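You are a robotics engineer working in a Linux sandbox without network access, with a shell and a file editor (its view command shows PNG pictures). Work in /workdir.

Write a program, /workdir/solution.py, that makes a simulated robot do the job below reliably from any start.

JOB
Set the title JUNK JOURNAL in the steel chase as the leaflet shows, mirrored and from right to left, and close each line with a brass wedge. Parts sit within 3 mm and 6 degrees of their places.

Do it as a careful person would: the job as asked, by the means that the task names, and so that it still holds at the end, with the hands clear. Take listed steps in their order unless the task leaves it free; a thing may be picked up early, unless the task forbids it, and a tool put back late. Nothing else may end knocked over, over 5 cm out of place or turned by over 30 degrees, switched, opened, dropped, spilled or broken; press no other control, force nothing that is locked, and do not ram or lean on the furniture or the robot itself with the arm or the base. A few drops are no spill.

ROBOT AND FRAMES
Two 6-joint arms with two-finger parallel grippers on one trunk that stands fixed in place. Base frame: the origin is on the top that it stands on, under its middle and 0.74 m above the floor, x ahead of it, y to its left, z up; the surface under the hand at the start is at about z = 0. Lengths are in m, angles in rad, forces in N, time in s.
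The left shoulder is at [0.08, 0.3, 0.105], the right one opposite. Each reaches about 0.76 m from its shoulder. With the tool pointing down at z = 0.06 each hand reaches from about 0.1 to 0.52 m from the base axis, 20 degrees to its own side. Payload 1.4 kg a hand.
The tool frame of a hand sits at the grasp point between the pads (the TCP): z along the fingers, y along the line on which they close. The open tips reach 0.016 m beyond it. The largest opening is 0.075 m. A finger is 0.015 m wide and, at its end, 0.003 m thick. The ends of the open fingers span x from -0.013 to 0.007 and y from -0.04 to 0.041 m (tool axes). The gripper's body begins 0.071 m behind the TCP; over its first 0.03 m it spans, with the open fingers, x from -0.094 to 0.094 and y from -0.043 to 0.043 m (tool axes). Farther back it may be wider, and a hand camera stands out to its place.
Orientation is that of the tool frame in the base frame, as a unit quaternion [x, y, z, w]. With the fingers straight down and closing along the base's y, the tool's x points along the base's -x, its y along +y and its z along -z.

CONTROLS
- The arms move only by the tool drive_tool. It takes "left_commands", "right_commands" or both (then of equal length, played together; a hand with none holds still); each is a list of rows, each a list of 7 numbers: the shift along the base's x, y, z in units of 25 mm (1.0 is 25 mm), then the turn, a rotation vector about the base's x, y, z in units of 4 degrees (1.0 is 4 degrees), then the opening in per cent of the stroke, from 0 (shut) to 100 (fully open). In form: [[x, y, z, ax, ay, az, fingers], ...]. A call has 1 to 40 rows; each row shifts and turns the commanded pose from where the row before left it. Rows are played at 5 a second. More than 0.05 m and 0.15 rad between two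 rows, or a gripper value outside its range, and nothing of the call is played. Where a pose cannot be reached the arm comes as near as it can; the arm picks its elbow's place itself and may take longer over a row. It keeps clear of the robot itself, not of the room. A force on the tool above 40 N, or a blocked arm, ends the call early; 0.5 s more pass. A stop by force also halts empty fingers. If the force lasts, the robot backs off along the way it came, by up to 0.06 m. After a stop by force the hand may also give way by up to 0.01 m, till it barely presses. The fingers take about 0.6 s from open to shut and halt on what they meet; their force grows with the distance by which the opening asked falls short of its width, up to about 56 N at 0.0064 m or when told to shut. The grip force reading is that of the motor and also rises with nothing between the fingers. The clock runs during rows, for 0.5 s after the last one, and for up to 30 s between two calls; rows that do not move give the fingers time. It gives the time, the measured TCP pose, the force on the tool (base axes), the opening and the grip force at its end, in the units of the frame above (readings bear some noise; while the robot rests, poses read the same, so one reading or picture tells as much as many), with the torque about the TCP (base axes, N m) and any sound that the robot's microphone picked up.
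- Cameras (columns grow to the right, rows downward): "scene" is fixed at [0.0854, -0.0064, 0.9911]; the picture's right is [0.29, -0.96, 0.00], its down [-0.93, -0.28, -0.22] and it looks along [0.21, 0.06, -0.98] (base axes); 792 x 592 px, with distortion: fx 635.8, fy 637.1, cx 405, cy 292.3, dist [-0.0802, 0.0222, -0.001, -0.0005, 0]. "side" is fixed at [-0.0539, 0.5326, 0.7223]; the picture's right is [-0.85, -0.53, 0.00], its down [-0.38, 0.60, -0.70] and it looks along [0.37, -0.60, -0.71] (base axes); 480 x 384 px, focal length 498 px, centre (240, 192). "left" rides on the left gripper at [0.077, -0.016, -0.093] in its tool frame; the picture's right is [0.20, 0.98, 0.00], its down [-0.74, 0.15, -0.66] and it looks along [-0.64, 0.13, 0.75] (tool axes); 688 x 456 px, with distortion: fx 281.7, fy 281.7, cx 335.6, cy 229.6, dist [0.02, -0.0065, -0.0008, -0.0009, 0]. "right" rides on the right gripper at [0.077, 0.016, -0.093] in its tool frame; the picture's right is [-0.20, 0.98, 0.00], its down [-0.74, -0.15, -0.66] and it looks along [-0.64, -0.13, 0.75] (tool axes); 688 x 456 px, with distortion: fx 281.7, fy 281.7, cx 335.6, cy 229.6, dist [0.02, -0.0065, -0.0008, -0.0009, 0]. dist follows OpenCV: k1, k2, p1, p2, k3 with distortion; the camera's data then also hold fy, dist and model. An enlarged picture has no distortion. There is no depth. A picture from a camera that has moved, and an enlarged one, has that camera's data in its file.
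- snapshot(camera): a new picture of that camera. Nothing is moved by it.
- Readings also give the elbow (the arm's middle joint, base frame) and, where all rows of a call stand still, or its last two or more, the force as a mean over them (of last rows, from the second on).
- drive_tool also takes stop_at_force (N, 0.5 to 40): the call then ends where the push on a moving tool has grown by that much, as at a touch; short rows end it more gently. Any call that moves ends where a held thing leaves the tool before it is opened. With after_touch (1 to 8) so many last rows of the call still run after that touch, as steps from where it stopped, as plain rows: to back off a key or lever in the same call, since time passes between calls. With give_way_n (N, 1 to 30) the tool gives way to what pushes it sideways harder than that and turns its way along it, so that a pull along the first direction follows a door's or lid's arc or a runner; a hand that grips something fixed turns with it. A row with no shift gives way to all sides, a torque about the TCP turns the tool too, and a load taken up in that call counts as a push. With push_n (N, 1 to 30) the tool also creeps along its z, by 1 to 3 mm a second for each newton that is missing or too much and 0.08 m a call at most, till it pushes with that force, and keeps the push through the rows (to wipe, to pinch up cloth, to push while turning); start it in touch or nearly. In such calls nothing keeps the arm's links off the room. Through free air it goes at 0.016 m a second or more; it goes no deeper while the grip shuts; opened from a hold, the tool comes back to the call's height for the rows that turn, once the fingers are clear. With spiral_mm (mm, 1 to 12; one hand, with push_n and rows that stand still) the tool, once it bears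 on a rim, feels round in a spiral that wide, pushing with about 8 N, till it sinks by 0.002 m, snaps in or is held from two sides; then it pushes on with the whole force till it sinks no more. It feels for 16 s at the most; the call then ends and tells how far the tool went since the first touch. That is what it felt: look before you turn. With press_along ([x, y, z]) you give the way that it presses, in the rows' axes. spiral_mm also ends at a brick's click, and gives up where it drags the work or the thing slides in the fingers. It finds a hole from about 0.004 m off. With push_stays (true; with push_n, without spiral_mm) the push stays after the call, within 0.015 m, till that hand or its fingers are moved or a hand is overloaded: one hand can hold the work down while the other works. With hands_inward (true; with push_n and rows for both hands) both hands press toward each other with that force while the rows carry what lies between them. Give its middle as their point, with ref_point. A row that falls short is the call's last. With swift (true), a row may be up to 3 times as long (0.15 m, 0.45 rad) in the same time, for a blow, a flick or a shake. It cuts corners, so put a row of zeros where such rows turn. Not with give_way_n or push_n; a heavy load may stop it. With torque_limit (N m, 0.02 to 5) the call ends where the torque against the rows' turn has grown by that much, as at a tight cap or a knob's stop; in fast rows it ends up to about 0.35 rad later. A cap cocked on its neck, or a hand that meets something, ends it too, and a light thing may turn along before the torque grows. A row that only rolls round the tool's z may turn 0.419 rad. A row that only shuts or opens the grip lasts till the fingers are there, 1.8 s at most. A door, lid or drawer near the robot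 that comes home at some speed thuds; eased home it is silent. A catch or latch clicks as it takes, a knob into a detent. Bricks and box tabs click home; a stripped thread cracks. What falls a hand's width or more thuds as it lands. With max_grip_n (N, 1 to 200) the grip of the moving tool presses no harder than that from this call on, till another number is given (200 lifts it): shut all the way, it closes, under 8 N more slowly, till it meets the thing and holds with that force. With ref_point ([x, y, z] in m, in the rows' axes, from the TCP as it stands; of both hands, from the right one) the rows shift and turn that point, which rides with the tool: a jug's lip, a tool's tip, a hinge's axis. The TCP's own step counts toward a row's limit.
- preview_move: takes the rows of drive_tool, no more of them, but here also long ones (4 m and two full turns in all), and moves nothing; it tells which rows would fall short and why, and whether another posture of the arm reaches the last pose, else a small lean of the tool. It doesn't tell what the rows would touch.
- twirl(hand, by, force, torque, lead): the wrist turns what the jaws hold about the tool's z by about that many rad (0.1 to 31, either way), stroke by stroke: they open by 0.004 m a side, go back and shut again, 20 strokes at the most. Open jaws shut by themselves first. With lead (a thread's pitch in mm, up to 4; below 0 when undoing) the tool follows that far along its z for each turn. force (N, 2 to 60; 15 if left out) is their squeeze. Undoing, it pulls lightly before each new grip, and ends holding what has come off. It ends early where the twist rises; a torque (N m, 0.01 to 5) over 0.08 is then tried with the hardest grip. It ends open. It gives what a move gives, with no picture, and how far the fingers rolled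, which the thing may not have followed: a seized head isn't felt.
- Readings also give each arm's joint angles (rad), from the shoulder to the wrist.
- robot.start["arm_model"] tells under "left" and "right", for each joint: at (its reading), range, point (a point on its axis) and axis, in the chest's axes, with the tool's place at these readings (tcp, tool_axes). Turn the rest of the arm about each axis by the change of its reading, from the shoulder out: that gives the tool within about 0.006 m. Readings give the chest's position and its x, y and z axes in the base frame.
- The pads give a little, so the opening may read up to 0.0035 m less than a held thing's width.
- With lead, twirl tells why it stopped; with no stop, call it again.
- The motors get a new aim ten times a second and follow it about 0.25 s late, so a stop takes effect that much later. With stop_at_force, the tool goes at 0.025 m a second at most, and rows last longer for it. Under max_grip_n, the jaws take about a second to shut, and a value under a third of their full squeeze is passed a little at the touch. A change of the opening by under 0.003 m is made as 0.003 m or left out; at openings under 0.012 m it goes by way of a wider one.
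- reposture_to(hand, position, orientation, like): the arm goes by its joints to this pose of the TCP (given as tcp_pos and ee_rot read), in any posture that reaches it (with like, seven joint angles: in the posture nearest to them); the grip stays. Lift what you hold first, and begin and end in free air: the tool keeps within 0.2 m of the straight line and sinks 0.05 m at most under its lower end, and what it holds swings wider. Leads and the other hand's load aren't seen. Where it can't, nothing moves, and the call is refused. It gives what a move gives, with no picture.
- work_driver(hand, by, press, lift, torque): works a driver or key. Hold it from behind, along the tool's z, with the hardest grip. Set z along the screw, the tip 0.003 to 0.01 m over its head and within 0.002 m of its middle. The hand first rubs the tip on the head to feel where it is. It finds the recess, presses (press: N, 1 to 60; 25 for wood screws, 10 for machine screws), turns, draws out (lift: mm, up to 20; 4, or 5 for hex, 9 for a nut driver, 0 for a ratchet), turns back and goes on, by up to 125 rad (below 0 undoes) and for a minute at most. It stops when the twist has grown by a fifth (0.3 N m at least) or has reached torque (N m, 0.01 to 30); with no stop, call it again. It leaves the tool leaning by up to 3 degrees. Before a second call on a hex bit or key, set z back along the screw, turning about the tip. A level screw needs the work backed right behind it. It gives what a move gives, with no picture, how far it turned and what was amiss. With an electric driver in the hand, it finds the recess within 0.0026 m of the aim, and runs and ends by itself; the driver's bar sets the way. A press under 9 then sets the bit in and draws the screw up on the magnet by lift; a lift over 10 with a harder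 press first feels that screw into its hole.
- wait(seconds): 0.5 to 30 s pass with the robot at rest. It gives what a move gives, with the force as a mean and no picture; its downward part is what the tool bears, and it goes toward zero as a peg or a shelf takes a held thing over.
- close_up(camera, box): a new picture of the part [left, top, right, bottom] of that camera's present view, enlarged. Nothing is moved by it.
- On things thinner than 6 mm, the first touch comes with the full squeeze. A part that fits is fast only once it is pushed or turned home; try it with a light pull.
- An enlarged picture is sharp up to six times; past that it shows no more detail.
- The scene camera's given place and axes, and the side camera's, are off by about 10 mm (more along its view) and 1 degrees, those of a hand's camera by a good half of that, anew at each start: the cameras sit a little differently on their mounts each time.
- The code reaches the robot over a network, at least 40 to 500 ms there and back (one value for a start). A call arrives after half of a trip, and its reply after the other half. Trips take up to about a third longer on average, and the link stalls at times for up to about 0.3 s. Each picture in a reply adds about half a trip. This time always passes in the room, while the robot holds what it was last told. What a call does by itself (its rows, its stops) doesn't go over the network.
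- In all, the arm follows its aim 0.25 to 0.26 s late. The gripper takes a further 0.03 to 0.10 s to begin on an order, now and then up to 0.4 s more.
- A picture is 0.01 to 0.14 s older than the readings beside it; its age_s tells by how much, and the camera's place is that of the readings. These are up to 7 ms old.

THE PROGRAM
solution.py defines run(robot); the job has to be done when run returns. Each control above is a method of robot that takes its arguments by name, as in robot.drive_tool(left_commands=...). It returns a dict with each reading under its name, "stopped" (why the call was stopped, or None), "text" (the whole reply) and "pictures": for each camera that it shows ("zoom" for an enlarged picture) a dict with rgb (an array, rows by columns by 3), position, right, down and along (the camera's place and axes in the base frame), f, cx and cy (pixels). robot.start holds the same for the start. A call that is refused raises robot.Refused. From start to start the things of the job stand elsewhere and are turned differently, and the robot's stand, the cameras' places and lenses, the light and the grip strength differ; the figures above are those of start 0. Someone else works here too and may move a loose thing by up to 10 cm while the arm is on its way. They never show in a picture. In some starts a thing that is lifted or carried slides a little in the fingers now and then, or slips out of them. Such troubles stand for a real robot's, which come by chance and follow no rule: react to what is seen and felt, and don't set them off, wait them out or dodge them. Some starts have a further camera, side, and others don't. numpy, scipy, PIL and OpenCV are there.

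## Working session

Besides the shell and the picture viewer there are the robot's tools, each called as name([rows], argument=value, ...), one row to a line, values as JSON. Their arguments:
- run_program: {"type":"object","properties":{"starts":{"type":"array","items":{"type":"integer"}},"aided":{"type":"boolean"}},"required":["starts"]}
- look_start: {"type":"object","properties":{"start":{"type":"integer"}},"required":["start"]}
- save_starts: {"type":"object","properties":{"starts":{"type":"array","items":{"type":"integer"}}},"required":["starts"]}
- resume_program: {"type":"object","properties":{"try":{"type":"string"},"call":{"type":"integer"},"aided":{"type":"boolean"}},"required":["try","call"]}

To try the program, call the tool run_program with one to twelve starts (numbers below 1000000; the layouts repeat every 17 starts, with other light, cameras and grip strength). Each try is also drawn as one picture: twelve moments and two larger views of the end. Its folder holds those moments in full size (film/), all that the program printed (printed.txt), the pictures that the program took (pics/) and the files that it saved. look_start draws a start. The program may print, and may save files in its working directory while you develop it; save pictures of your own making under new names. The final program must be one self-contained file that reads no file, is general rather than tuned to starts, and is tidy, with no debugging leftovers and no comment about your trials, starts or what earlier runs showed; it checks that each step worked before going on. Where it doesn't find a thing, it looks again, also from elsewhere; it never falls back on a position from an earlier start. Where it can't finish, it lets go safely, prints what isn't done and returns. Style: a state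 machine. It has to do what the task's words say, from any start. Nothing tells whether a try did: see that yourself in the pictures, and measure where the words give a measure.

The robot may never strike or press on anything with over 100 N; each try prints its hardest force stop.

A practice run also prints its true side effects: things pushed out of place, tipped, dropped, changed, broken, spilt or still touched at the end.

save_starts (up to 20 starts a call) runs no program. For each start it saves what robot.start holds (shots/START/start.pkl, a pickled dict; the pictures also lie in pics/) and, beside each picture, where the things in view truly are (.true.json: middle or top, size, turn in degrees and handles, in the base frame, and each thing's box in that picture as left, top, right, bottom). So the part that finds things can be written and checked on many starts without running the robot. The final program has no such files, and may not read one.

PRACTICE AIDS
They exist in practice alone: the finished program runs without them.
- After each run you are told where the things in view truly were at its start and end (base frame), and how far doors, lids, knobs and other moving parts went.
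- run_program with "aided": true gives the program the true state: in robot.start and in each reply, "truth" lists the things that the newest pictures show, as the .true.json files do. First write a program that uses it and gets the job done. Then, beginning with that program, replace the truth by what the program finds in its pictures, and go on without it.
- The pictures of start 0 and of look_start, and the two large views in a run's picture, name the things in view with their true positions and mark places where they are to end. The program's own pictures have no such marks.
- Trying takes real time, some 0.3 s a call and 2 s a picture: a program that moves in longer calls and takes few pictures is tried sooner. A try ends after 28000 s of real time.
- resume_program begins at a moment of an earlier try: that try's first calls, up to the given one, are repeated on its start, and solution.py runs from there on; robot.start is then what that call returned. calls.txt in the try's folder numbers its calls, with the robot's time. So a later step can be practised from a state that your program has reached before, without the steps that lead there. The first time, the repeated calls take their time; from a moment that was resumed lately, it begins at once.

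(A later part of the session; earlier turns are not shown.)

```bash
cd /workdir && sed -n 1,420p solution.py
```

```text
"""Sets JUNK JOURNAL in the chase, mirrored and from right to left, and wedges both lines.

The fixed cameras find the chase and the loose parts, and the hands' cameras guide every grasp and
every insertion; all of them work by fitting the parts' edges to the picture. The state machine:

    find_chase -> calibrate -> survey -> choose -> approach -> grasp -> carry -> line_up -> lower
    -> (slide_home) -> release -> choose ... -> inspect -> finish

A part that can't be set with one grasp is set down on the way and taken anew (set_down). After a
setback the machine goes on with recover, put_aside, inspect, survey, examine or fish.
"""
from collections import Counter, namedtuple
from contextlib import suppress
from dataclasses import dataclass
from functools import partial
from itertools import product
from operator import attrgetter

import cv2
import numpy as np
from numpy.linalg import inv, norm
from scipy.spatial.transform import Rotation

MM = 1e-3
DEG = np.pi / 180
X, Y, Z = np.eye(3)

# The job, in the chase's frame: x runs against the lines, y is the letters' "up", z = 0 is the table.
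WEDGE = "W"
CHASE_SIZE = np.array([210, 125, 16]) * MM
RIM = CHASE_SIZE[2]
FLOOR = 8 * MM
ROUNDING = 0.9 * MM
SLOT_WIDTH = 27.45 * MM
Line = namedtuple("Line", "text y half_length")
LINES = (Line("JUNK", 30.25 * MM, 48.1 * MM), Line("JOURNAL", -30.25 * MM, 80 * MM))
WIDTH = dict(J=15.95 * MM, U=19.55 * MM, N=21.9 * MM, K=20.75 * MM, O=23.05 * MM,
             R=18.35 * MM, A=24.35 * MM, L=17.1 * MM, W=14 * MM)
DEPTH = 25.35 * MM
BODY = 21.7 * MM
RELIEF = 1.55 * MM
SYMMETRIC = "NOW"


# ---------------------------------------------------------------- poses

def pose(shift=(0, 0, 0), turn=(0, 0, 0)):
    """The 4x4 pose with this position and rotation vector."""
    T = np.eye(4)
    T[:3, :3] = cv2.Rodrigues(np.array(turn, float))[0]
    T[:3, 3] = shift
    return T


def nudge(six):
    return pose(six[:3], six[3:])


def six_of(T):
    return np.r_[T[:3, 3], Rotation.from_matrix(T[:3, :3]).as_rotvec()]


def carry(T, points):
    return np.asarray(points) @ T[:3, :3].T + T[:3, 3]


def yaw_of(T):
    return np.arctan2(T[1, 0] - T[0, 1], T[0, 0] + T[1, 1])


def tilt_of(T):
    return np.arccos(np.clip(T[2, 2], -1, 1))


def upright(T, z=0.0):
    return pose([T[0, 3], T[1, 3], z], Z * yaw_of(T))


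def wrap(angle):
    return (angle + np.pi) % (2 * np.pi) - np.pi


def is_near(point, others, distance=12 * MM):
    return any(norm((point - other)[:2]) < distance for other in others)


def is_within(error, *limits):
    """Whether an error of position and turn keeps to limits in millimetres and degrees."""
    return all(abs(value) < limit * scale for value, limit, scale in zip(error, limits, [MM] * 3 + [DEG] * 3))


def unit(v):
    return v / np.maximum(norm(v, axis=-1, keepdims=True), 1e-12)


# ---------------------------------------------------------------- shapes

def arc(x, y, rx, ry, first, last):
    angles = np.linspace(first, last, 2 + abs(last - first) // 12) * DEG
    return list(zip(x + rx * np.cos(angles), y + ry * np.sin(angles)))


# Outlines of the mirrored letters, 23 units high: the outer ring first, then the hole.
GLYPH_UNIT = 0.993 * MM
GLYPHS = dict(
    J=[[(-6.8, 11.5), *arc(0, -4.7, 6.8, 6.8, 180, 360), (6.8, -2.8), (2.6, -2.8),
        *arc(0, -4.7, 2.6, 2.6, 360, 180), (-2.6, 11.5)]],
    U=[[(-8.6, 11.5), *arc(0, -2.9, 8.6, 8.6, 180, 360), (8.6, 11.5), (4.4, 11.5),
        *arc(0, -2.9, 4.4, 4.4, 360, 180), (-4.4, 11.5)]],
    N=[[(-9.75, 11.5), (-9.75, -11.5), (-5, -11.5), (5.55, 4.4), (5.55, -11.5), (9.75, -11.5),
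        (9.75, 11.5), (5, 11.5), (-5.55, -4.4), (-5.55, 11.5)]],
    K=[[(9.2, 11.5), (5, 11.5), (5, 1.6), (-3.6, 11.5), (-9.2, 11.5), (-1.2, 2.2), (-9.2, -11.5),
        (-4.3, -11.5), (1.7, -1.2), (5, -5), (5, -11.5), (9.2, -11.5)]],
    O=[arc(0, 0, 10.35, 11.5, 0, 348), arc(0, 0, 6.15, 7.3, 348, 0)],
    R=[[(8.05, 11.5), *arc(-0.8, 4.25, 7.25, 7.25, 90, 248), (-8.05, -11.5), (-3.3, -11.5), (1.2, -3),
        (3.85, -3), (3.85, -11.5), (8.05, -11.5)],
       [(3.85, 1.2), *arc(-0.8, 4.25, 3.05, 3.05, 270, 90), (3.85, 7.3)]],
    A=[[(-2.6, 11.5), (-11.05, -11.5), (-6.65, -11.5), (-5, -7), (5, -7), (6.65, -11.5), (11.05, -11.5),
        (2.6, 11.5)],
       [(0, 6.6), (3.45, -2.8), (-3.45, -2.8)]],
    L=[[(7.35, 11.5), (3.15, 11.5), (3.15, -7.3), (-7.35, -7.3), (-7.35, -11.5), (7.35, -11.5)]])

# Points on edges, the edges' directions, and the way to their warm or bright side (zero: either).
Outline = namedtuple("Outline", "points along side")


def trace(corners, spacing, closed=True):
    """Evenly spaced points on a polyline and its direction at each."""
    corners = np.array([*corners, corners[0]] if closed else corners, float)
    legs = np.diff(corners, axis=0)
    ends = np.r_[0, np.cumsum(norm(legs, axis=1))]
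    count = max(1, round(ends[-1] / spacing))
    way = (np.arange(count) + 0.5) / count * ends[-1]
    leg = np.searchsorted(ends, way) - 1
    along = unit(legs)[leg]
    return corners[leg] + along * (way - ends[leg])[:, None], along


def stack(pieces):
    return [np.concatenate(column) for column in zip(*pieces)]


def rectangle(x, y, half_x, half_y, z):
    return [(x + i * half_x, y + j * half_y, z) for i, j in ((-1, -1), (1, -1), (1, 1), (-1, 1))]


def corners_of(size):
    """The corners of a box that stands on the origin."""
    return np.array([corner for z in (0, size[2]) for corner in rectangle(0, 0, *size[:2] / 2, z)])


def centre_of(T):
    """The middle of a part that has the pose T."""
    return carry(T, Z * BODY / 2)


class PartShape:
    """A letter block or a wedge; its frame is in the middle of its foot."""
    cue = "warmth"
    grain = 0.9 * MM
    level = BODY

    def __init__(self, kind):
        self.kind = kind
        half = WIDTH[kind] / 2
        self.size = np.array([2 * half, DEPTH, BODY + (kind != WEDGE) * RELIEF])
        flank = [(half, 0), (half, BODY)]
        if kind == WEDGE:
            flank = [(half - 2 * MM, 0), (half, 5 * MM), (half, BODY)]
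        profile = np.array([(x, 0, z) for x, z in flank] + [(-x, 0, z) for x, z in flank[::-1]])
        following = np.roll(profile, -1, axis=0)
        normals = unit(np.cross(following - profile, Y)) * -1
        edges = []
        for k, (a, b) in enumerate(zip(profile, following)):
            out = Y * DEPTH / 2
            edges += [(a + out, b + out, normals[k], Y), (a - out, b - out, normals[k], -Y),
                      (a - out, a + out, normals[k], normals[k - 1])]
        pieces = []
        for a, b, first, second in edges:
            points, along = trace([a, b], 1.2 * MM, closed=False)
            pieces.append((points, along, np.tile([first, second], (len(points), 1, 1))))
        self.points, self.along, self.faces = stack(pieces)
        self.glyph = stack([trace([(x * GLYPH_UNIT, y * GLYPH_UNIT, BODY) for x, y in ring], MM)
                            for ring in GLYPHS[kind]]) if kind != WEDGE else None

    def outline(self, eye):
        facing = np.einsum("nfk,nk->nf", self.faces, unit(eye - self.points)) > 0.03
        shown = facing.any(axis=1)
        is_border = ~facing.all(axis=1) & (self.kind != WEDGE)
        side = (Z * BODY / 2 - self.points) * is_border[:, None]
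        pieces = [(self.points[shown], self.along[shown], side[shown])]
        if self.glyph and unit(eye - Z * BODY)[2] > 0.2:
            points, along = self.glyph
            outward = np.cross(along, Z)
            is_far = np.sum(outward * (eye - points), axis=1) < 0
            pieces.append((points + np.outer(is_far, Z * RELIEF), along, outward))
        return Outline(*stack(pieces))


class HeldShape:
    """A part with the pose `held` in another frame, such as the hand's."""
    cue, grain, level = PartShape.cue, PartShape.grain, 0

    def __init__(self, shape, held):
        self.shape, self.held = shape, held

    def outline(self, eye):
        points, along, side = self.shape.outline(carry(inv(self.held), eye))
        return Outline(carry(self.held, points), along @ self.held[:3, :3].T, side @ self.held[:3, :3].T)


class ChaseShape:
    """The chase's top edges. They are rounded, so where they appear depends on the point of view."""
    cue, grain, level = "brightness", 2 * MM, RIM

    def __init__(self):
        points, along = trace(rectangle(0, 0, *CHASE_SIZE[:2] / 2, RIM), 4 * MM)
        pieces = [(points, along, 0 * along, np.cross(along, Z))]
        for line in LINES:
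            points, along = trace(rectangle(0, line.y, line.half_length, SLOT_WIDTH / 2, RIM), 2.5 * MM)
            pieces.append((points, along, np.cross(along, Z), np.cross(Z, along)))
        corners, self.along, self.side, self.walls = stack(pieces)
        self.cores = corners - ROUNDING * (self.walls + Z)

    def outline(self, eye):
        ray = eye - self.cores
        angle = np.arctan2(-np.sum(ray * self.walls, axis=1), ray[:, 2]).clip(0)[:, None]
        points = self.cores + ROUNDING * (np.cos(angle) * self.walls + np.sin(angle) * Z)
        return Outline(points, self.along, self.side)


def chase_walls():
    """The chase's bars and the ends of its slots as boxes (pose, size)."""
    length, width, _ = CHASE_SIZE
    sides = sorted([-width / 2, width / 2] + [line.y + k * SLOT_WIDTH / 2 for line in LINES for k in (-1, 1)])
    for low, high in zip(sides[::2], sides[1::2]):
        yield pose(Y * (low + high) / 2), np.array([length, high - low, RIM])
    for line, sign in product(LINES, (-1, 1)):
        middle = sign * (length / 2 + line.half_length) / 2
        yield pose([middle, line.y, 0]), np.array([length / 2 - line.half_length, SLOT_WIDTH, RIM])


def is_over(chase, points):
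    return np.all(np.abs(carry(inv(chase), points)[..., :2]) < CHASE_SIZE[:2] / 2, axis=-1)


SHAPES = {kind: PartShape(kind) for kind in WIDTH}
CHASE = ChaseShape()
WALLS = list(chase_walls())


# ---------------------------------------------------------------- finding shapes in pictures

# A shape, its pose, the share of its visible edges that the picture confirms, and the share visible.
Match = namedtuple("Match", "shape T support seen")


def cue_of(rgb, cue):
    if cue == "warmth":
        return 6 * (rgb[..., 0] - rgb[..., 2]) / (rgb.sum(axis=-1) + 300)
    return np.log(rgb.mean(axis=-1) + 20)


def reported_pose(picture):
    T = pose(picture["position"])
    axes = np.array([picture["right"], picture["down"], picture["along"]]).T
    T[:3, :3] = Rotation.from_matrix(axes).as_matrix()
    return T


def grid_on(plane, half, grain):
    """A square of 2 * half + 1 by 2 * half + 1 points about a plane's origin."""
    steps = np.arange(-half, half + 1) * grain
    return carry(plane, np.stack([*np.meshgrid(steps, steps), np.zeros((len(steps),) * 2)], axis=-1))


class View:
    """A picture taken from the pose T. Things in `blockers` (pose, size) and `masks` hide edges."""

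    def __init__(self, picture, T, blockers=()):
        self.rgb = cv2.GaussianBlur(picture["rgb"].astype(np.float32), (0, 0), 0.7)
        self.size = np.array(self.rgb.shape[1::-1])
        self.focal = np.array([picture["f"], picture.get("fy", picture["f"])])
        self.centre = np.array([picture["cx"], picture["cy"]]) - 0.5
        self.distortion = picture.get("dist")
        self.T = T
        self.masked = np.zeros(self.rgb.shape[:2], np.uint8)
        self.blockers = blockers

    @property
    def eye(self):
        return self.T[:3, 3]

    def project(self, points):
        local = (np.asarray(points) - self.eye) @ self.T[:3, :3]
        x, y = np.moveaxis(local[..., :2] / np.maximum(local[..., 2:], 5 * MM), -1, 0)
        if self.distortion is not None:
            k1, k2, p1, p2, k3 = self.distortion
            r = np.minimum(x * x + y * y, 3)
            gain = 1 + r * (k1 + r * (k2 + r * k3))
            x, y = (x * gain + 2 * p1 * x * y + p2 * (r + 2 * x * x),
                    y * gain + 2 * p2 * x * y + p1 * (r + 2 * y * y))
        return np.stack([x, y], axis=-1) * self.focal + self.centre

    def pixels_per_metre(self, point):
        return self.focal[0] / max((point - self.eye) @ self.T[:3, 2], 0.02)

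    @staticmethod
    def sample(image, pixels):
        return cv2.remap(image, np.clip(pixels, -9, 9999).astype(np.float32), None, cv2.INTER_LINEAR,
                         borderMode=cv2.BORDER_REPLICATE)

    def shows(self, points, margin=3):
        pixels = self.project(points)
        inside = np.all((pixels > margin) & (pixels < self.size - 1 - margin), axis=-1)
        column, row = np.moveaxis(np.clip(pixels, 0, self.size - 1).astype(int), -1, 0)
        return inside & (self.masked[row, column] == 0)

    def mask(self, corners):
        """Hides what lies behind a convex body."""
        hull = cv2.convexHull(np.clip(self.project(corners), -9999, 9999).astype(np.int32))
        cv2.fillConvexPoly(self.masked, hull, 1)
        cv2.polylines(self.masked, [hull], True, 1, int(3 + 1.2 * MM * self.focal[0] / 0.13))

    def unblocked(self, points):
        clear = np.ones(len(points), bool)
        for T, size in self.blockers:
            start = carry(inv(T), points) - Z * size[2] / 2
            ray = carry(inv(T), self.eye) - Z * size[2] / 2 - start + 1e-9
            ends = np.array([(-size / 2 - start) / ray, (size / 2 - start) / ray])
            clear &= ends.max(axis=0).min(axis=1) < np.maximum(ends.min(axis=0).max(axis=1), 0.01)
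        return clear

    def edges_of(self, shape, T):
        """The visible edges of a shape at the pose T, in the base frame."""
        points, along, side = shape.outline(carry(inv(T), self.eye))
        points = carry(T, points)
        keep = self.shows(points) & self.unblocked(points)
        return Outline(points[keep], along[keep] @ T[:3, :3].T, side[keep] @ T[:3, :3].T)

    def flatten(self, plane, half, grain):
        """The picture laid on a grid, and which of its cells it shows."""
        grid = grid_on(plane, half, grain)
        blur = 0.4 * grain * self.pixels_per_metre(plane[:3, 3])
        rgb = cv2.GaussianBlur(self.rgb, (0, 0), blur) if blur > 0.6 else self.rgb
        return self.sample(rgb, self.project(grid)), self.shows(grid, 1)


def edge_fields(rgb, valid, cue):
    """Per cell the slope of the cue and the doubled direction of any colour edge, both saturating."""
    def slopes(image):
        image = cv2.GaussianBlur(image, (0, 0), 0.8)
        return [cv2.Sobel(image, cv2.CV_32F, *order) / 8 for order in ((1, 0), (0, 1))]

    signed = np.dstack(slopes(cue_of(rgb, cue)))
    signed /= np.sqrt(np.sum(signed ** 2, axis=2, keepdims=True) + 0.08 ** 2)
    gx, gy = slopes(colour_contrast(np.log(rgb + 20)))
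    doubled = np.dstack([np.sum(gx * gx - gy * gy, axis=2), np.sum(2 * gx * gy, axis=2)])
    doubled /= np.sum(gx * gx + gy * gy, axis=2, keepdims=True) + 3 * 0.035 ** 2
    return (np.dstack([signed, doubled]) * valid[..., None]).astype(np.float32)


def colour_contrast(rgb):
    """Stresses differences of hue over those of brightness."""
    mean = rgb.mean(axis=-1, keepdims=True)
    return mean + 2.5 * (rgb - mean)


def search(view, guesses, radius, plane=None, grain=None):
    """Slides each guess (shape, pose) along a plane. Returns (score, shape, pose), the best first."""
    shape, T = guesses[0]
    grain = grain or shape.grain
    if plane is None:
        plane = pose(carry(T, Z * shape.level))
    to_plane = inv(plane)
    eye = carry(to_plane, view.eye)

    def cells(points):
        local = carry(to_plane, points)
        return (eye + (local - eye) * eye[2] / (eye[2] - local[:, 2:]))[:, :2] / grain

    drawings = []
    for shape, T in guesses:
        points, along, side = shape.outline(carry(inv(T), view.eye))
        keep = view.unblocked(carry(T, points)) | (radius > 20 * MM)
        points, along, side = points[keep], along[keep], side[keep]
        at = cells(carry(T, points))
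        normal = unit(cells(carry(T, points + 1e-4 * along)) - at)[:, ::-1] * [1, -1]
        sign = np.sign(np.sum(normal * (cells(carry(T, points + 1e-3 * side)) - at), axis=1))[:, None]
        doubled = np.c_[normal[:, 0] ** 2 - normal[:, 1] ** 2, 2 * normal[:, 0] * normal[:, 1]]
        weights = np.c_[0.75 * sign * normal, (1 - 0.75 * abs(sign)) * doubled] / (len(at) + 10)
        drawings.append((np.round(at).astype(int), weights))
    reach = int(radius / grain)
    half = min(max(np.abs(at).max(initial=1) for at, _ in drawings), 200)
    fields = edge_fields(*view.flatten(plane, half + reach, grain), shape.cue)
    results = []
    for (shape, T), (at, weights) in zip(guesses, drawings):
        kernel = np.zeros((2 * half + 1, 2 * half + 1, 4), np.float32)
        np.add.at(kernel, tuple(np.clip(at + half, 0, 2 * half).T[::-1]), weights)
        _, score, _, cell = cv2.minMaxLoc(cv2.matchTemplate(fields, kernel, cv2.TM_CCORR))
        shift = plane[:3, :2] @ (np.array(cell) - reach) * grain
        results.append((score, shape, pose(shift) @ T))
    return sorted(results, key=lambda result: -result[0])


def nearest_edges(view, edges, cue, reach):
    """For each model point the pixel of the likeliest edge across it, the normal, and if there is one."""
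    pixels = view.project(edges.points)
    tangent = unit(view.project(edges.points + 1e-4 * edges.along) - pixels)
    normal = tangent[:, ::-1] * [1, -1]
    sign = np.sign(np.sum(normal * (view.project(edges.points + 1e-3 * edges.side) - pixels), axis=1))
    steps = np.arange(-reach - 3, reach + 3.01, 0.5)
    across = pixels[:, None] + steps[:, None] * normal[:, None]
    profile = sum(view.sample(view.rgb, across + k * tangent[:, None]) for k in (-1.5, 0, 1.5)) / 3
    change = (profile[:, 6:-2] - profile[:, 2:-6]) / (profile.mean(axis=1, keepdims=True) + 20)
    strength = norm(colour_contrast(change), axis=2) / 3 ** 0.5
    level = cue_of(profile, cue)
    agreement = np.clip(sign[:, None] * (level[:, 8:] - level[:, :-8]) / 0.12, 0, 1)
    agreement[sign == 0] = 1
    steps = steps[4:-4]
```

```bash
cd /workdir && sed -n 420,900p solution.py
```

```text
    steps = steps[4:-4]
    is_peak = (strength[:, 1:-1] >= strength[:, :-2]) & (strength[:, 1:-1] > strength[:, 2:])
    merit = (np.sqrt(strength) * agreement * np.exp(-0.7 * (steps / reach) ** 2))[:, 1:-1] * is_peak
    rows, best = np.arange(len(pixels)), merit.argmax(axis=1) + 1
    before, peak, after = (strength[rows, best + k] for k in (-1, 0, 1))
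    offset = steps[best] + 0.25 * (before - after) / np.minimum(before - 2 * peak + after, -1e-6)
    found = (merit.max(axis=1) > 0) & (peak * agreement[rows, best] > 0.05)
    return pixels + np.clip(offset, -99, 99)[:, None] * normal, normal, found


def refine(view, shape, T, spread, prior=None):
    """Fits a shape's edges to the picture's, held to the prior pose with these standard deviations."""
    prior = T if prior is None else prior
    stiffness = np.diag(np.asarray(spread, float) ** -2)
    scale = view.pixels_per_metre(carry(T, Z * shape.level))
    finest = max(2.0, 0.4 * MM * scale)
    for reach in np.geomspace(max(2.5 * shape.grain * scale, 4), finest, 5).tolist() + [finest]:
        edges = view.edges_of(shape, T)
        if len(edges.points) < 12:
            return Match(shape, T, 0.0, 0.0)
        targets, normal, found = nearest_edges(view, edges, shape.cue, reach)
        points = carry(inv(T), edges.points)
        for _ in range(4):
            error = np.sum((view.project(carry(T, points)) - targets) * normal, axis=1)
            to_camera = inv(view.T) @ T
            local = carry(to_camera, points)
            slope = np.c_[normal, -np.sum(normal * local[:, :2], axis=1) / local[:, 2]]
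            slope = slope * view.focal[0] / local[:, 2:] @ to_camera[:3, :3]
            jacobian = np.c_[slope, np.cross(points, slope)]
            weight = found / (1 + (error / (0.4 * reach)) ** 2) ** 2 / (0.5 * reach) ** 2
            information = jacobian.T @ (jacobian * weight[:, None])
            pull = jacobian.T @ (weight * error) + stiffness @ six_of(inv(prior) @ T)
            T = T @ nudge(-np.linalg.solve(information + stiffness, pull))
    seen = len(points) / len(shape.outline(carry(inv(T), view.eye)).points)
    return Match(shape, T, np.mean(found & (np.abs(error) < 0.6 * finest)), seen)


def locate(view, guesses, radius, spread, tries=3, **options):
    """The best refined match among the guesses."""
    best = search(view, guesses, radius, **options)[:tries]
    return max((refine(view, shape, T, spread) for _, shape, T in best), key=merit_of)


def merit_of(match):
    return match.support * min(1, match.seen / 0.25)


def turns_of(shape, T, degrees):
    return [(shape, pose(T[:3, 3], Z * angle * DEG) @ pose(-T[:3, 3]) @ T) for angle in degrees]


def blobs_in(view, middle, radius, chase):
    """Points where something of a part's size lies, the likeliest first. On steel only warm colours count."""
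    grain = 2.5 * MM
    area = pose([middle[0], middle[1], 0.7 * BODY]), int(radius / grain), grain
    grid, (rgb, valid) = grid_on(*area), view.flatten(*area)
    ground = cv2.medianBlur(rgb.clip(0, 255).astype(np.uint8), 35).astype(np.float32)
    warmer = cue_of(rgb, "warmth") - cue_of(ground, "warmth")
    unlike = norm(colour_contrast(np.log((rgb + 20) / (ground + 20))), axis=2) / 3 ** 0.5
    unlike[is_over(chase, grid)] = 0
    distance = np.hypot(*np.mgrid[-14:15, -14:15]) * grain
    core, ring = distance < 11 * MM, np.abs(distance - 28 * MM) < 4 * MM
    score = cv2.filter2D((warmer.clip(0, 0.5) + 0.4 * unlike.clip(0, 0.5)) * valid, -1,
                         core / core.sum() - ring / ring.sum())
    is_peak = (score == cv2.dilate(score, np.ones((15, 15)))) & (score > 0.15)
    return [point for point in grid[is_peak][np.argsort(-score[is_peak])] if 0.05 < point[0] < 0.6]


class Camera:
    """A camera and the pose T that it is believed to have."""

    def __init__(self, robot, name):
        self.robot, self.name = robot, name
        picture = robot.start["pictures"][name]
        self.T, self.merit = reported_pose(picture), 0
        self.lens = View(picture, np.eye(4))

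    def look(self, point=None, half=32 * MM, blockers=()):
        """The whole picture, or a close-up that shows `half` metres above and below a point."""
        if point is None:
            return View(self.robot.snapshot(camera=self.name)["pictures"][self.name], self.T, blockers)
        point, size = carry(inv(self.T), point), self.lens.size
        reach = np.clip(size / size[1] * half * self.lens.pixels_per_metre(point), size / 12, size / 2)
        middle = np.clip(self.lens.project(point), reach, size - reach)
        box = [int(v) for v in (*(middle - reach), *(middle + reach))]
        return View(self.robot.close_up(camera=self.name, box=box)["pictures"]["zoom"], self.T, blockers)

# ---------------------------------------------------------------- the arm's geometry

JOINTS = [0, 1, 3, 4, 5, 6]

# The hand in its tool frame. A finger is a flat plate with a chisel tip; it widens toward -x, and
# the camera looks at it from +x. Its y is counted from the pad.
PAD = np.array([(6.3, 0, 16), (-6.7, 0, 15.5), (-43.2, 0, -40), (6.3, 0, -40)]) * MM
FINGER_BACK = np.array([(6.6, 3, 15), (6.8, 7.6, -11.5), (6.7, 20.7, -43)]) * MM
FINGER_ROOT = np.array([(7, 0, -66), (7, 26, -66), (7, 26, -53), (-57, 26, -66), (-57, 0, -66)]) * MM
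HAND_BODY = np.array([(-92, 45, -71), (-92, -45, -71), (8, 50, -66), (8, -50, -66), (94, 28, -90),
                      (94, -28, -90), (78, 28, -76), (78, -28, -76), (45, 0, -88)]) * MM
FULL_OPENING = 75 * MM


def both_fingers(points, opening):
    return [(points + Y * opening / 2) * [1, sign, 1] for sign in (1, -1)]


class FingerShape:
    """The outline of the fully open fingers as their camera sees it."""
    cue, grain, level = "brightness", 1 * MM, 0

    def __init__(self):
        pieces = []
        for corners, bright, spacing in ((PAD[:3], -Y, 2.5 * MM), (FINGER_BACK, Y, 2 * MM),
                                         ([PAD[0], PAD[0] + Y * 2.4 * MM], Z, 0.4 * MM)):
            for finger, sign in zip(both_fingers(np.array(corners), FULL_OPENING), (1, -1)):
                points, along = trace(finger, spacing, closed=False)
                pieces.append((points, along, np.tile(bright * [1, sign, 1], (len(points), 1))))
        self.edges = Outline(*stack(pieces))

    def outline(self, eye):
        return self.edges


FINGERS = FingerShape()


def turned(axis, angle):
    return cv2.Rodrigues(axis * angle)[0]


def cross(a, b):
    return np.array([a[1] * b[2] - a[2] * b[1], a[2] * b[0] - a[0] * b[2], a[0] * b[1] - a[1] * b[0]])


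def angle_about(axis, u, v):
    return np.arctan2(axis @ cross(u, v), u @ v - (axis @ u) * (axis @ v))


class Chain:
    """Kinematics of an arm: a swivel, three parallel hinges, and two wrist axes that meet."""

    def __init__(self, model, chest):
        self.home = np.array(model["at"])[JOINTS]
        self.low, self.high = np.array(model["range"])[JOINTS].T
        self.points = np.array(model["point"])[JOINTS] + chest
        self.axes = unit(np.array(model["axis"], float)[JOINTS])
        self.tool = pose(np.array(model["tcp"]) + chest)
        self.tool[:3, :3] = Rotation.from_matrix(np.array(model["tool_axes"]).T).as_matrix()
        self.wrist = self.points[5] + self.axes[5] * (self.axes[5] @ (self.points[4] - self.points[5]))
        self.wrist_in_tool = carry(inv(self.tool), self.wrist)
        self.bent = angle_about(self.axes[1], *np.diff(self.points[1:4], axis=0))

    def forward(self, joints):
        T = np.eye(4)
        for axis, point, angle in zip(self.axes, self.points, joints - self.home):
            step = pose(turn=axis * angle)
            step[:3, 3] = point - step[:3, :3] @ point
            T = T @ step
        return T @ self.tool

    def inverse(self, T):
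        """The joint angles for a tool pose, limits aside; None if it is too far away."""
        swivel, hinge, _, _, bend, roll = self.axes
        foot, shoulder, elbow, knuckle = self.points[:4]
        wrist = carry(T, self.wrist_in_tool) - foot
        first = angle_about(swivel, self.wrist - foot, wrist)
        back = turned(swivel, -first)
        wrist, rest = back @ wrist + foot, back @ T[:3, :3] @ self.tool[:3, :3].T
        pitch = angle_about(hinge, bend, cross(hinge, rest @ roll) * (bend @ cross(hinge, roll)))
        rest = turned(hinge, -pitch) @ rest
        fifth = angle_about(bend, roll, rest @ roll)
        sixth = angle_about(roll, bend, turned(bend, -fifth) @ rest @ bend)
        span = wrist - turned(hinge, pitch) @ (self.wrist - knuckle) - shoulder
        upper, fore = elbow - shoulder, knuckle - elbow
        cosine = (span @ span - upper @ upper - fore @ fore) / (2 * norm(upper) * norm(fore))
        if abs(cosine) > 0.98:
            return None
        third = np.copysign(np.arccos(cosine), self.bent) - self.bent
        second = angle_about(hinge, upper + turned(hinge, third) @ fore, span)
        joints = self.home + [first, second, third, pitch - second - third, fifth, sixth]
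        middle = (self.low + self.high) / 2
        return middle + wrap(joints - middle)

    def bend(self, joints):
        """How far the elbow is from straight."""
        return abs(self.bent + joints[2] - self.home[2])

    def slack(self, joints):
        return np.min(np.minimum(joints - self.low, self.high - joints))


# ---------------------------------------------------------------- driving and calibrating the arms

SIDES = ("left", "right")
DEAD_BAND = np.array([5, 12, 11, 5, 7, 5]) * 1e-3
TREMOR_SIGNS = np.array([1, 1, -1, 1, 1, 1])
TRAVEL_HEIGHT = 58 * MM


class Interrupted(Exception):
    """A move ended before its last row."""


class Calibration:
    """A Kalman filter for each arm's joint offsets and camera mount, and for the chase's place."""
    CHASE = slice(24, 27)

    def __init__(self):
        arm = [0.015] * 3 + [0.035] * 3 + [0.3 * MM] * 3 + [0.008] * 3
        self.state = np.zeros(27)
        self.covariance = np.diag(np.square(arm + arm + [0.0] * 3))

    def offsets(self, side):
        return self.state[12 * SIDES.index(side):][:6]

    def mount(self, side):
        return nudge(self.state[12 * SIDES.index(side):][6:12])

    @property
    def chase(self):
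        x, y, yaw = self.state[self.CHASE]
        return pose([x, y, 0], Z * yaw)

    def put_chase(self, T, doubt):
        self.state[self.CHASE] = T[0, 3], T[1, 3], yaw_of(T)
        self.covariance[self.CHASE] = self.covariance[:, self.CHASE] = 0
        self.covariance[self.CHASE, self.CHASE] = np.diag(np.square([doubt, doubt, 2 * doubt]))

    def update(self, residual, noise):
        """Moves the state so that residual() shrinks, unless it is too far off to be believed."""
        prior = self.state.copy()
        for _ in range(2):
            here, error, columns = self.state, residual(), []
            for step in np.eye(len(prior)) * 1e-6:
                self.state = here + step
                columns.append((residual() - error) / 1e-6)
            jacobian = np.array(columns).T
            spread = jacobian @ self.covariance @ jacobian.T + np.diag(np.square(noise))
            surprise = jacobian @ (here - prior) - error
            gain = self.covariance @ jacobian.T @ inv(spread)
            self.state = prior + gain @ surprise
        if surprise @ inv(spread) @ surprise > 50:
            self.state = prior
            return False
        self.covariance -= gain @ spread @ gain.T
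        self.covariance += np.diag(np.square(([5e-4] * 6 + [0] * 6) * 2 + [0.2 * MM, 0.2 * MM, 5e-4]))
        return True


class Arm:
    """One arm. All poses are true tool poses as far as the calibration knows them."""

    def __init__(self, robot, side, calibration):
        self.robot, self.side, self.calibration = robot, side, calibration
        self.chain = Chain(robot.start["arm_model"][side], np.array(robot.start["chest position"]))
        self.read(robot.start)
        self.command = self.joints
        self.grip = self.opening
        self.eye = Camera(robot, side)
        self.bracket = inv(self.chain.forward(self.joints)) @ self.eye.T
        self.knows_fingers = self.is_calibrated = False

    def read(self, reply):
        """Takes the joint angles from the pose reading, which is finer than their own."""
        T = pose(reply[self.side + "_tcp_pos"], Rotation.from_quat(reply[self.side + "_ee_rot"]).as_rotvec())
        self.joints = self.chain.inverse(T)
        if self.joints is None:
            self.joints = np.array(reply[self.side + "_joint angles"])[JOINTS]
        self.opening = reply[self.side + "_opening"]

    @property
    def tool(self):
        return self.chain.forward(self.joints + self.calibration.offsets(self.side))

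    @property
    def camera(self):
        return self.tool @ self.calibration.mount(self.side) @ self.bracket

    def solve(self, T):
        """The joint readings at which the tool has the pose T; None if it is out of reach."""
        joints = self.chain.inverse(T)
        if joints is None:
            return None
        joints = joints - self.calibration.offsets(self.side)
        return joints if self.chain.slack(joints) > 0.02 else None

    def rows_for(self, path):
        """The rows that lead from the present command through joint waypoints."""
        poses = [self.chain.forward(joints) for joints in [self.command, *path]]
        return [np.r_[(b[:3, 3] - a[:3, 3]) / 0.025, six_of(b @ inv(a))[3:] / (4 * DEG),
                      np.clip(100 * self.grip / FULL_OPENING, 0, 100)].tolist()
                for a, b in zip(poses, poses[1:])]

    def play(self, path, **options):
        """Sends joint waypoints as rows: one row for each, or more where they lie far apart."""
        path = self.join([self.command, *path], 30 * MM)
        rows = self.rows_for(path)
        for first in range(0, len(rows), 40):
            reply = self.robot.drive_tool(**{self.side + "_commands": rows[first:first + 40]}, **options)
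            self.read(reply)
            if reply["stopped"] or "out of reach" in reply["text"]:
                self.command = self.joints
                raise Interrupted(reply["stopped"] or "the arm fell short")
        self.command = path[-1]

    def may_follow(self, path):
        """Whether the controller, which keeps the arm off the robot's body, would follow joint waypoints."""
        rows = self.rows_for(path[::-(len(path) // 40 + 1)][::-1])
        return "fall short" not in self.robot.preview_move(**{self.side + "_commands": rows})["text"]

    def may_visit(self, *poses):
        """Whether the tool can go to these poses in turn, with some room to move at each."""
        stops = [self.solve(T) for T in poses]
        if any(joints is None for joints in stops):
            return False
        stops = [joints + margin for joints in stops for margin in (-0.03, 0.03)]
        return self.may_follow([*np.linspace(self.command, stops[0], 25)[1:], *stops[1:]])

    def ramp(self, start, end, stride):
        a, b = self.chain.forward(start), self.chain.forward(end)
        step = six_of(inv(a) @ b)
        length = max(norm(step[:3]), 0.22 * norm(step[3:]), 0.25 * np.abs(end - start).max())
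        return np.linspace(start, end, int(length / stride) + 2)[1:]

    def join(self, stops, stride):
        return [joints for a, b in zip(stops, stops[1:]) for joints in self.ramp(a, b, stride)]

    def reach(self, T):
        joints = self.solve(T)
        if joints is None:
            raise Interrupted("out of reach")
        return joints

    def move(self, T, stride=10 * MM, **options):
        """A short move. Each joint is led by its dead band, so that the tool keeps to the line."""
        start, end = self.joints, self.reach(T)
        lead = 0.8 * DEAD_BAND * np.clip((end - start) / 2e-3, -1, 1)
        self.play([start + lead, *(self.ramp(start, end, stride) + lead)], **options)

    def settle(self, *poses, is_free=True):
        """Glides through near poses and rests at the last. A dying tremor frees the joints from friction."""
        stops = [self.joints, *map(self.reach, poses)]
        path = self.join(stops, 2.5 * MM) + stops[-1:] * 12
        left = np.arange(len(path))[::-1]
        tremor = np.outer(np.minimum(0.6 + 0.125 * left, 2.1) * (-1) ** left, DEAD_BAND * TREMOR_SIGNS)
        self.play([*(path + tremor), stops[-1]])
        if is_free and (self.tool - poses[-1])[2, 3] < 4.5 * MM:
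            drift = np.clip((self.joints - self.command) / DEAD_BAND, -1.2, 1.2)
            self.command = self.command + (drift - 0.65 * np.clip(drift, -0.4, 0.4)) * DEAD_BAND

    def trim(self):
        """Comes to rest in free air, and so learns where the arm is in fact being sent."""
        self.settle(self.tool, is_free=False)
        self.command = self.joints

    def set_grip(self, opening, **options):
        self.grip = opening
        self.play([self.command] * 4, **options)

    def look(self, point=None, half=32 * MM, blockers=()):
        """A picture from the hand's camera: the whole of it, or a close-up of a point."""
        self.eye.T = self.camera
        view = self.eye.look(point, half, blockers)
        tip = np.r_[PAD, FINGER_BACK[:2], PAD[1:2] + Y * 3 * MM]
        root = np.r_[PAD[2:], FINGER_BACK[1:], FINGER_ROOT]
        for body in [*both_fingers(tip, self.opening), *both_fingers(root, self.opening), HAND_BODY[:4]]:
            view.mask(carry(self.tool, body))
        return view

    def find_fingers(self):
        """Corrects the camera's place on the hand by where it sees the open fingers."""
        self.eye.T = self.bracket
        view = self.eye.look()
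        guesses = [(FINGERS, pose(unit(view.eye) * k * MM)) for k in range(-24, 25, 2)]
        across = pose(-view.eye) @ view.T
        match = locate(view, guesses, 20 * MM, [7 * MM] * 3 + [0.012] * 3, plane=across)
        if match.support > 0.65:
            self.bracket = inv(match.T) @ self.bracket
        return match.support > 0.65

    def learn_from_chase(self, T):
        """Takes in that the camera sees the chase at T."""
        seen = inv(self.camera) @ T

        def residual():
            return six_of(inv(self.tool) @ self.calibration.chase @ inv(self.camera @ seen) @ self.tool)

        return self.calibration.update(residual, [1.2 * MM] * 3 + [0.4 * DEG] * 3)

    def learn_from_table(self, T):
        """Takes in that the camera sees a part at T which stands upright on the table."""
        seen = inv(self.camera) @ T
        self.calibration.update(lambda: (self.camera @ seen)[2, [0, 1, 3]], [DEG, DEG, 1.5 * MM])


# ---------------------------------------------------------------- planning

HAND_DOWN = pose(turn=Y * np.pi)
HALF_TURN = pose(turn=Z * np.pi)
GRASP_DEPTH = 11.5 * MM
ASIDE = -4 * MM
LEAFLET_SLOPE = 0.6
HAND_CLEARANCE = 18 * MM
BULK = np.vstack([HAND_BODY, *both_fingers(FINGER_ROOT, 40 * MM)])
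# The turns that lay a part on its foot, on each of its four sides, and on its face,
# and how often it has to be tipped from there to stand on its foot.
RESTS = [pose(turn=turn * np.pi / 2) for turn in (0 * X, X, -X, Y, -Y, 2 * Y)]
TIPS = [0, 1, 1, 1, 1, 2]

# `hold` is the tool's pose in the part's frame, and `start` the part's pose that it is meant for.
Plan = namedtuple("Plan", "cost arm part start hold width opening goal is_final")
COST = attrgetter("cost")


def resting(kind, rest):
    """A part's pose when it lies like that at the origin of a level surface, and the box around it."""
    size = SHAPES[kind].size
    box = np.abs(rest[:3, :3]) @ size
    return pose(Z * box[2] / 2) @ rest @ pose(-Z * size[2] / 2), box


@dataclass(eq=False)
class Place:
    """A part's place in the chase's frame. Letters enter beside it and are pushed against their neighbour."""
    kind: str
    line: Line
    T: np.ndarray

    @property
    def entry(self):
        return 0.4 * MM if self.kind == WEDGE else ASIDE

    @property
    def push(self):
        return -0.5 * MM if self.kind == WEDGE else 2 * MM

    def fits(self, T, slack=1.0):
        """Whether a part at T sits well. The slot's head stops a line before it is too far that way."""
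        return is_within(six_of(inv(self.T @ pose(X * 0.7 * MM)) @ T), 2.3 * slack, 2, 1.5 * slack, 4, 4, 4.5)


@dataclass(eq=False)
class Part:
    """A letter or a wedge. If it is vague, T is an upright stand-in for a pose that is of no use."""
    kind: str
    T: np.ndarray
    is_vague: bool = False

    @property
    def shape(self):
        return SHAPES[self.kind]

    @property
    def box(self):
        return self.T, self.shape.size

    @property
    def centre(self):
        return centre_of(self.T)

    @property
    def twins(self):
        """The poses in which the part looks as it does."""
        return [self.T, self.T @ HALF_TURN] if self.kind in SYMMETRIC else [self.T]

    def is_like(self, other):
        """Whether this is the same part, allowing for cameras that disagree about its place."""
        return self.kind == other.kind and any(
            is_within(six_of(inv(other.T) @ T), 40, 40, 40, 10, 10, 10) for T in self.twins)

    @property
    def rest(self):
        return int(np.argmax([rest[2, :3] @ self.T[2, :3] for rest in RESTS]))

    @property
    def up(self):
        """The way that its top side faces."""
        return self.T[:3, :3] @ RESTS[self.rest][2, :3]


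def places_of(line):
    """The parts' places in the chase's frame: side by side, the line centred in its slot."""
```

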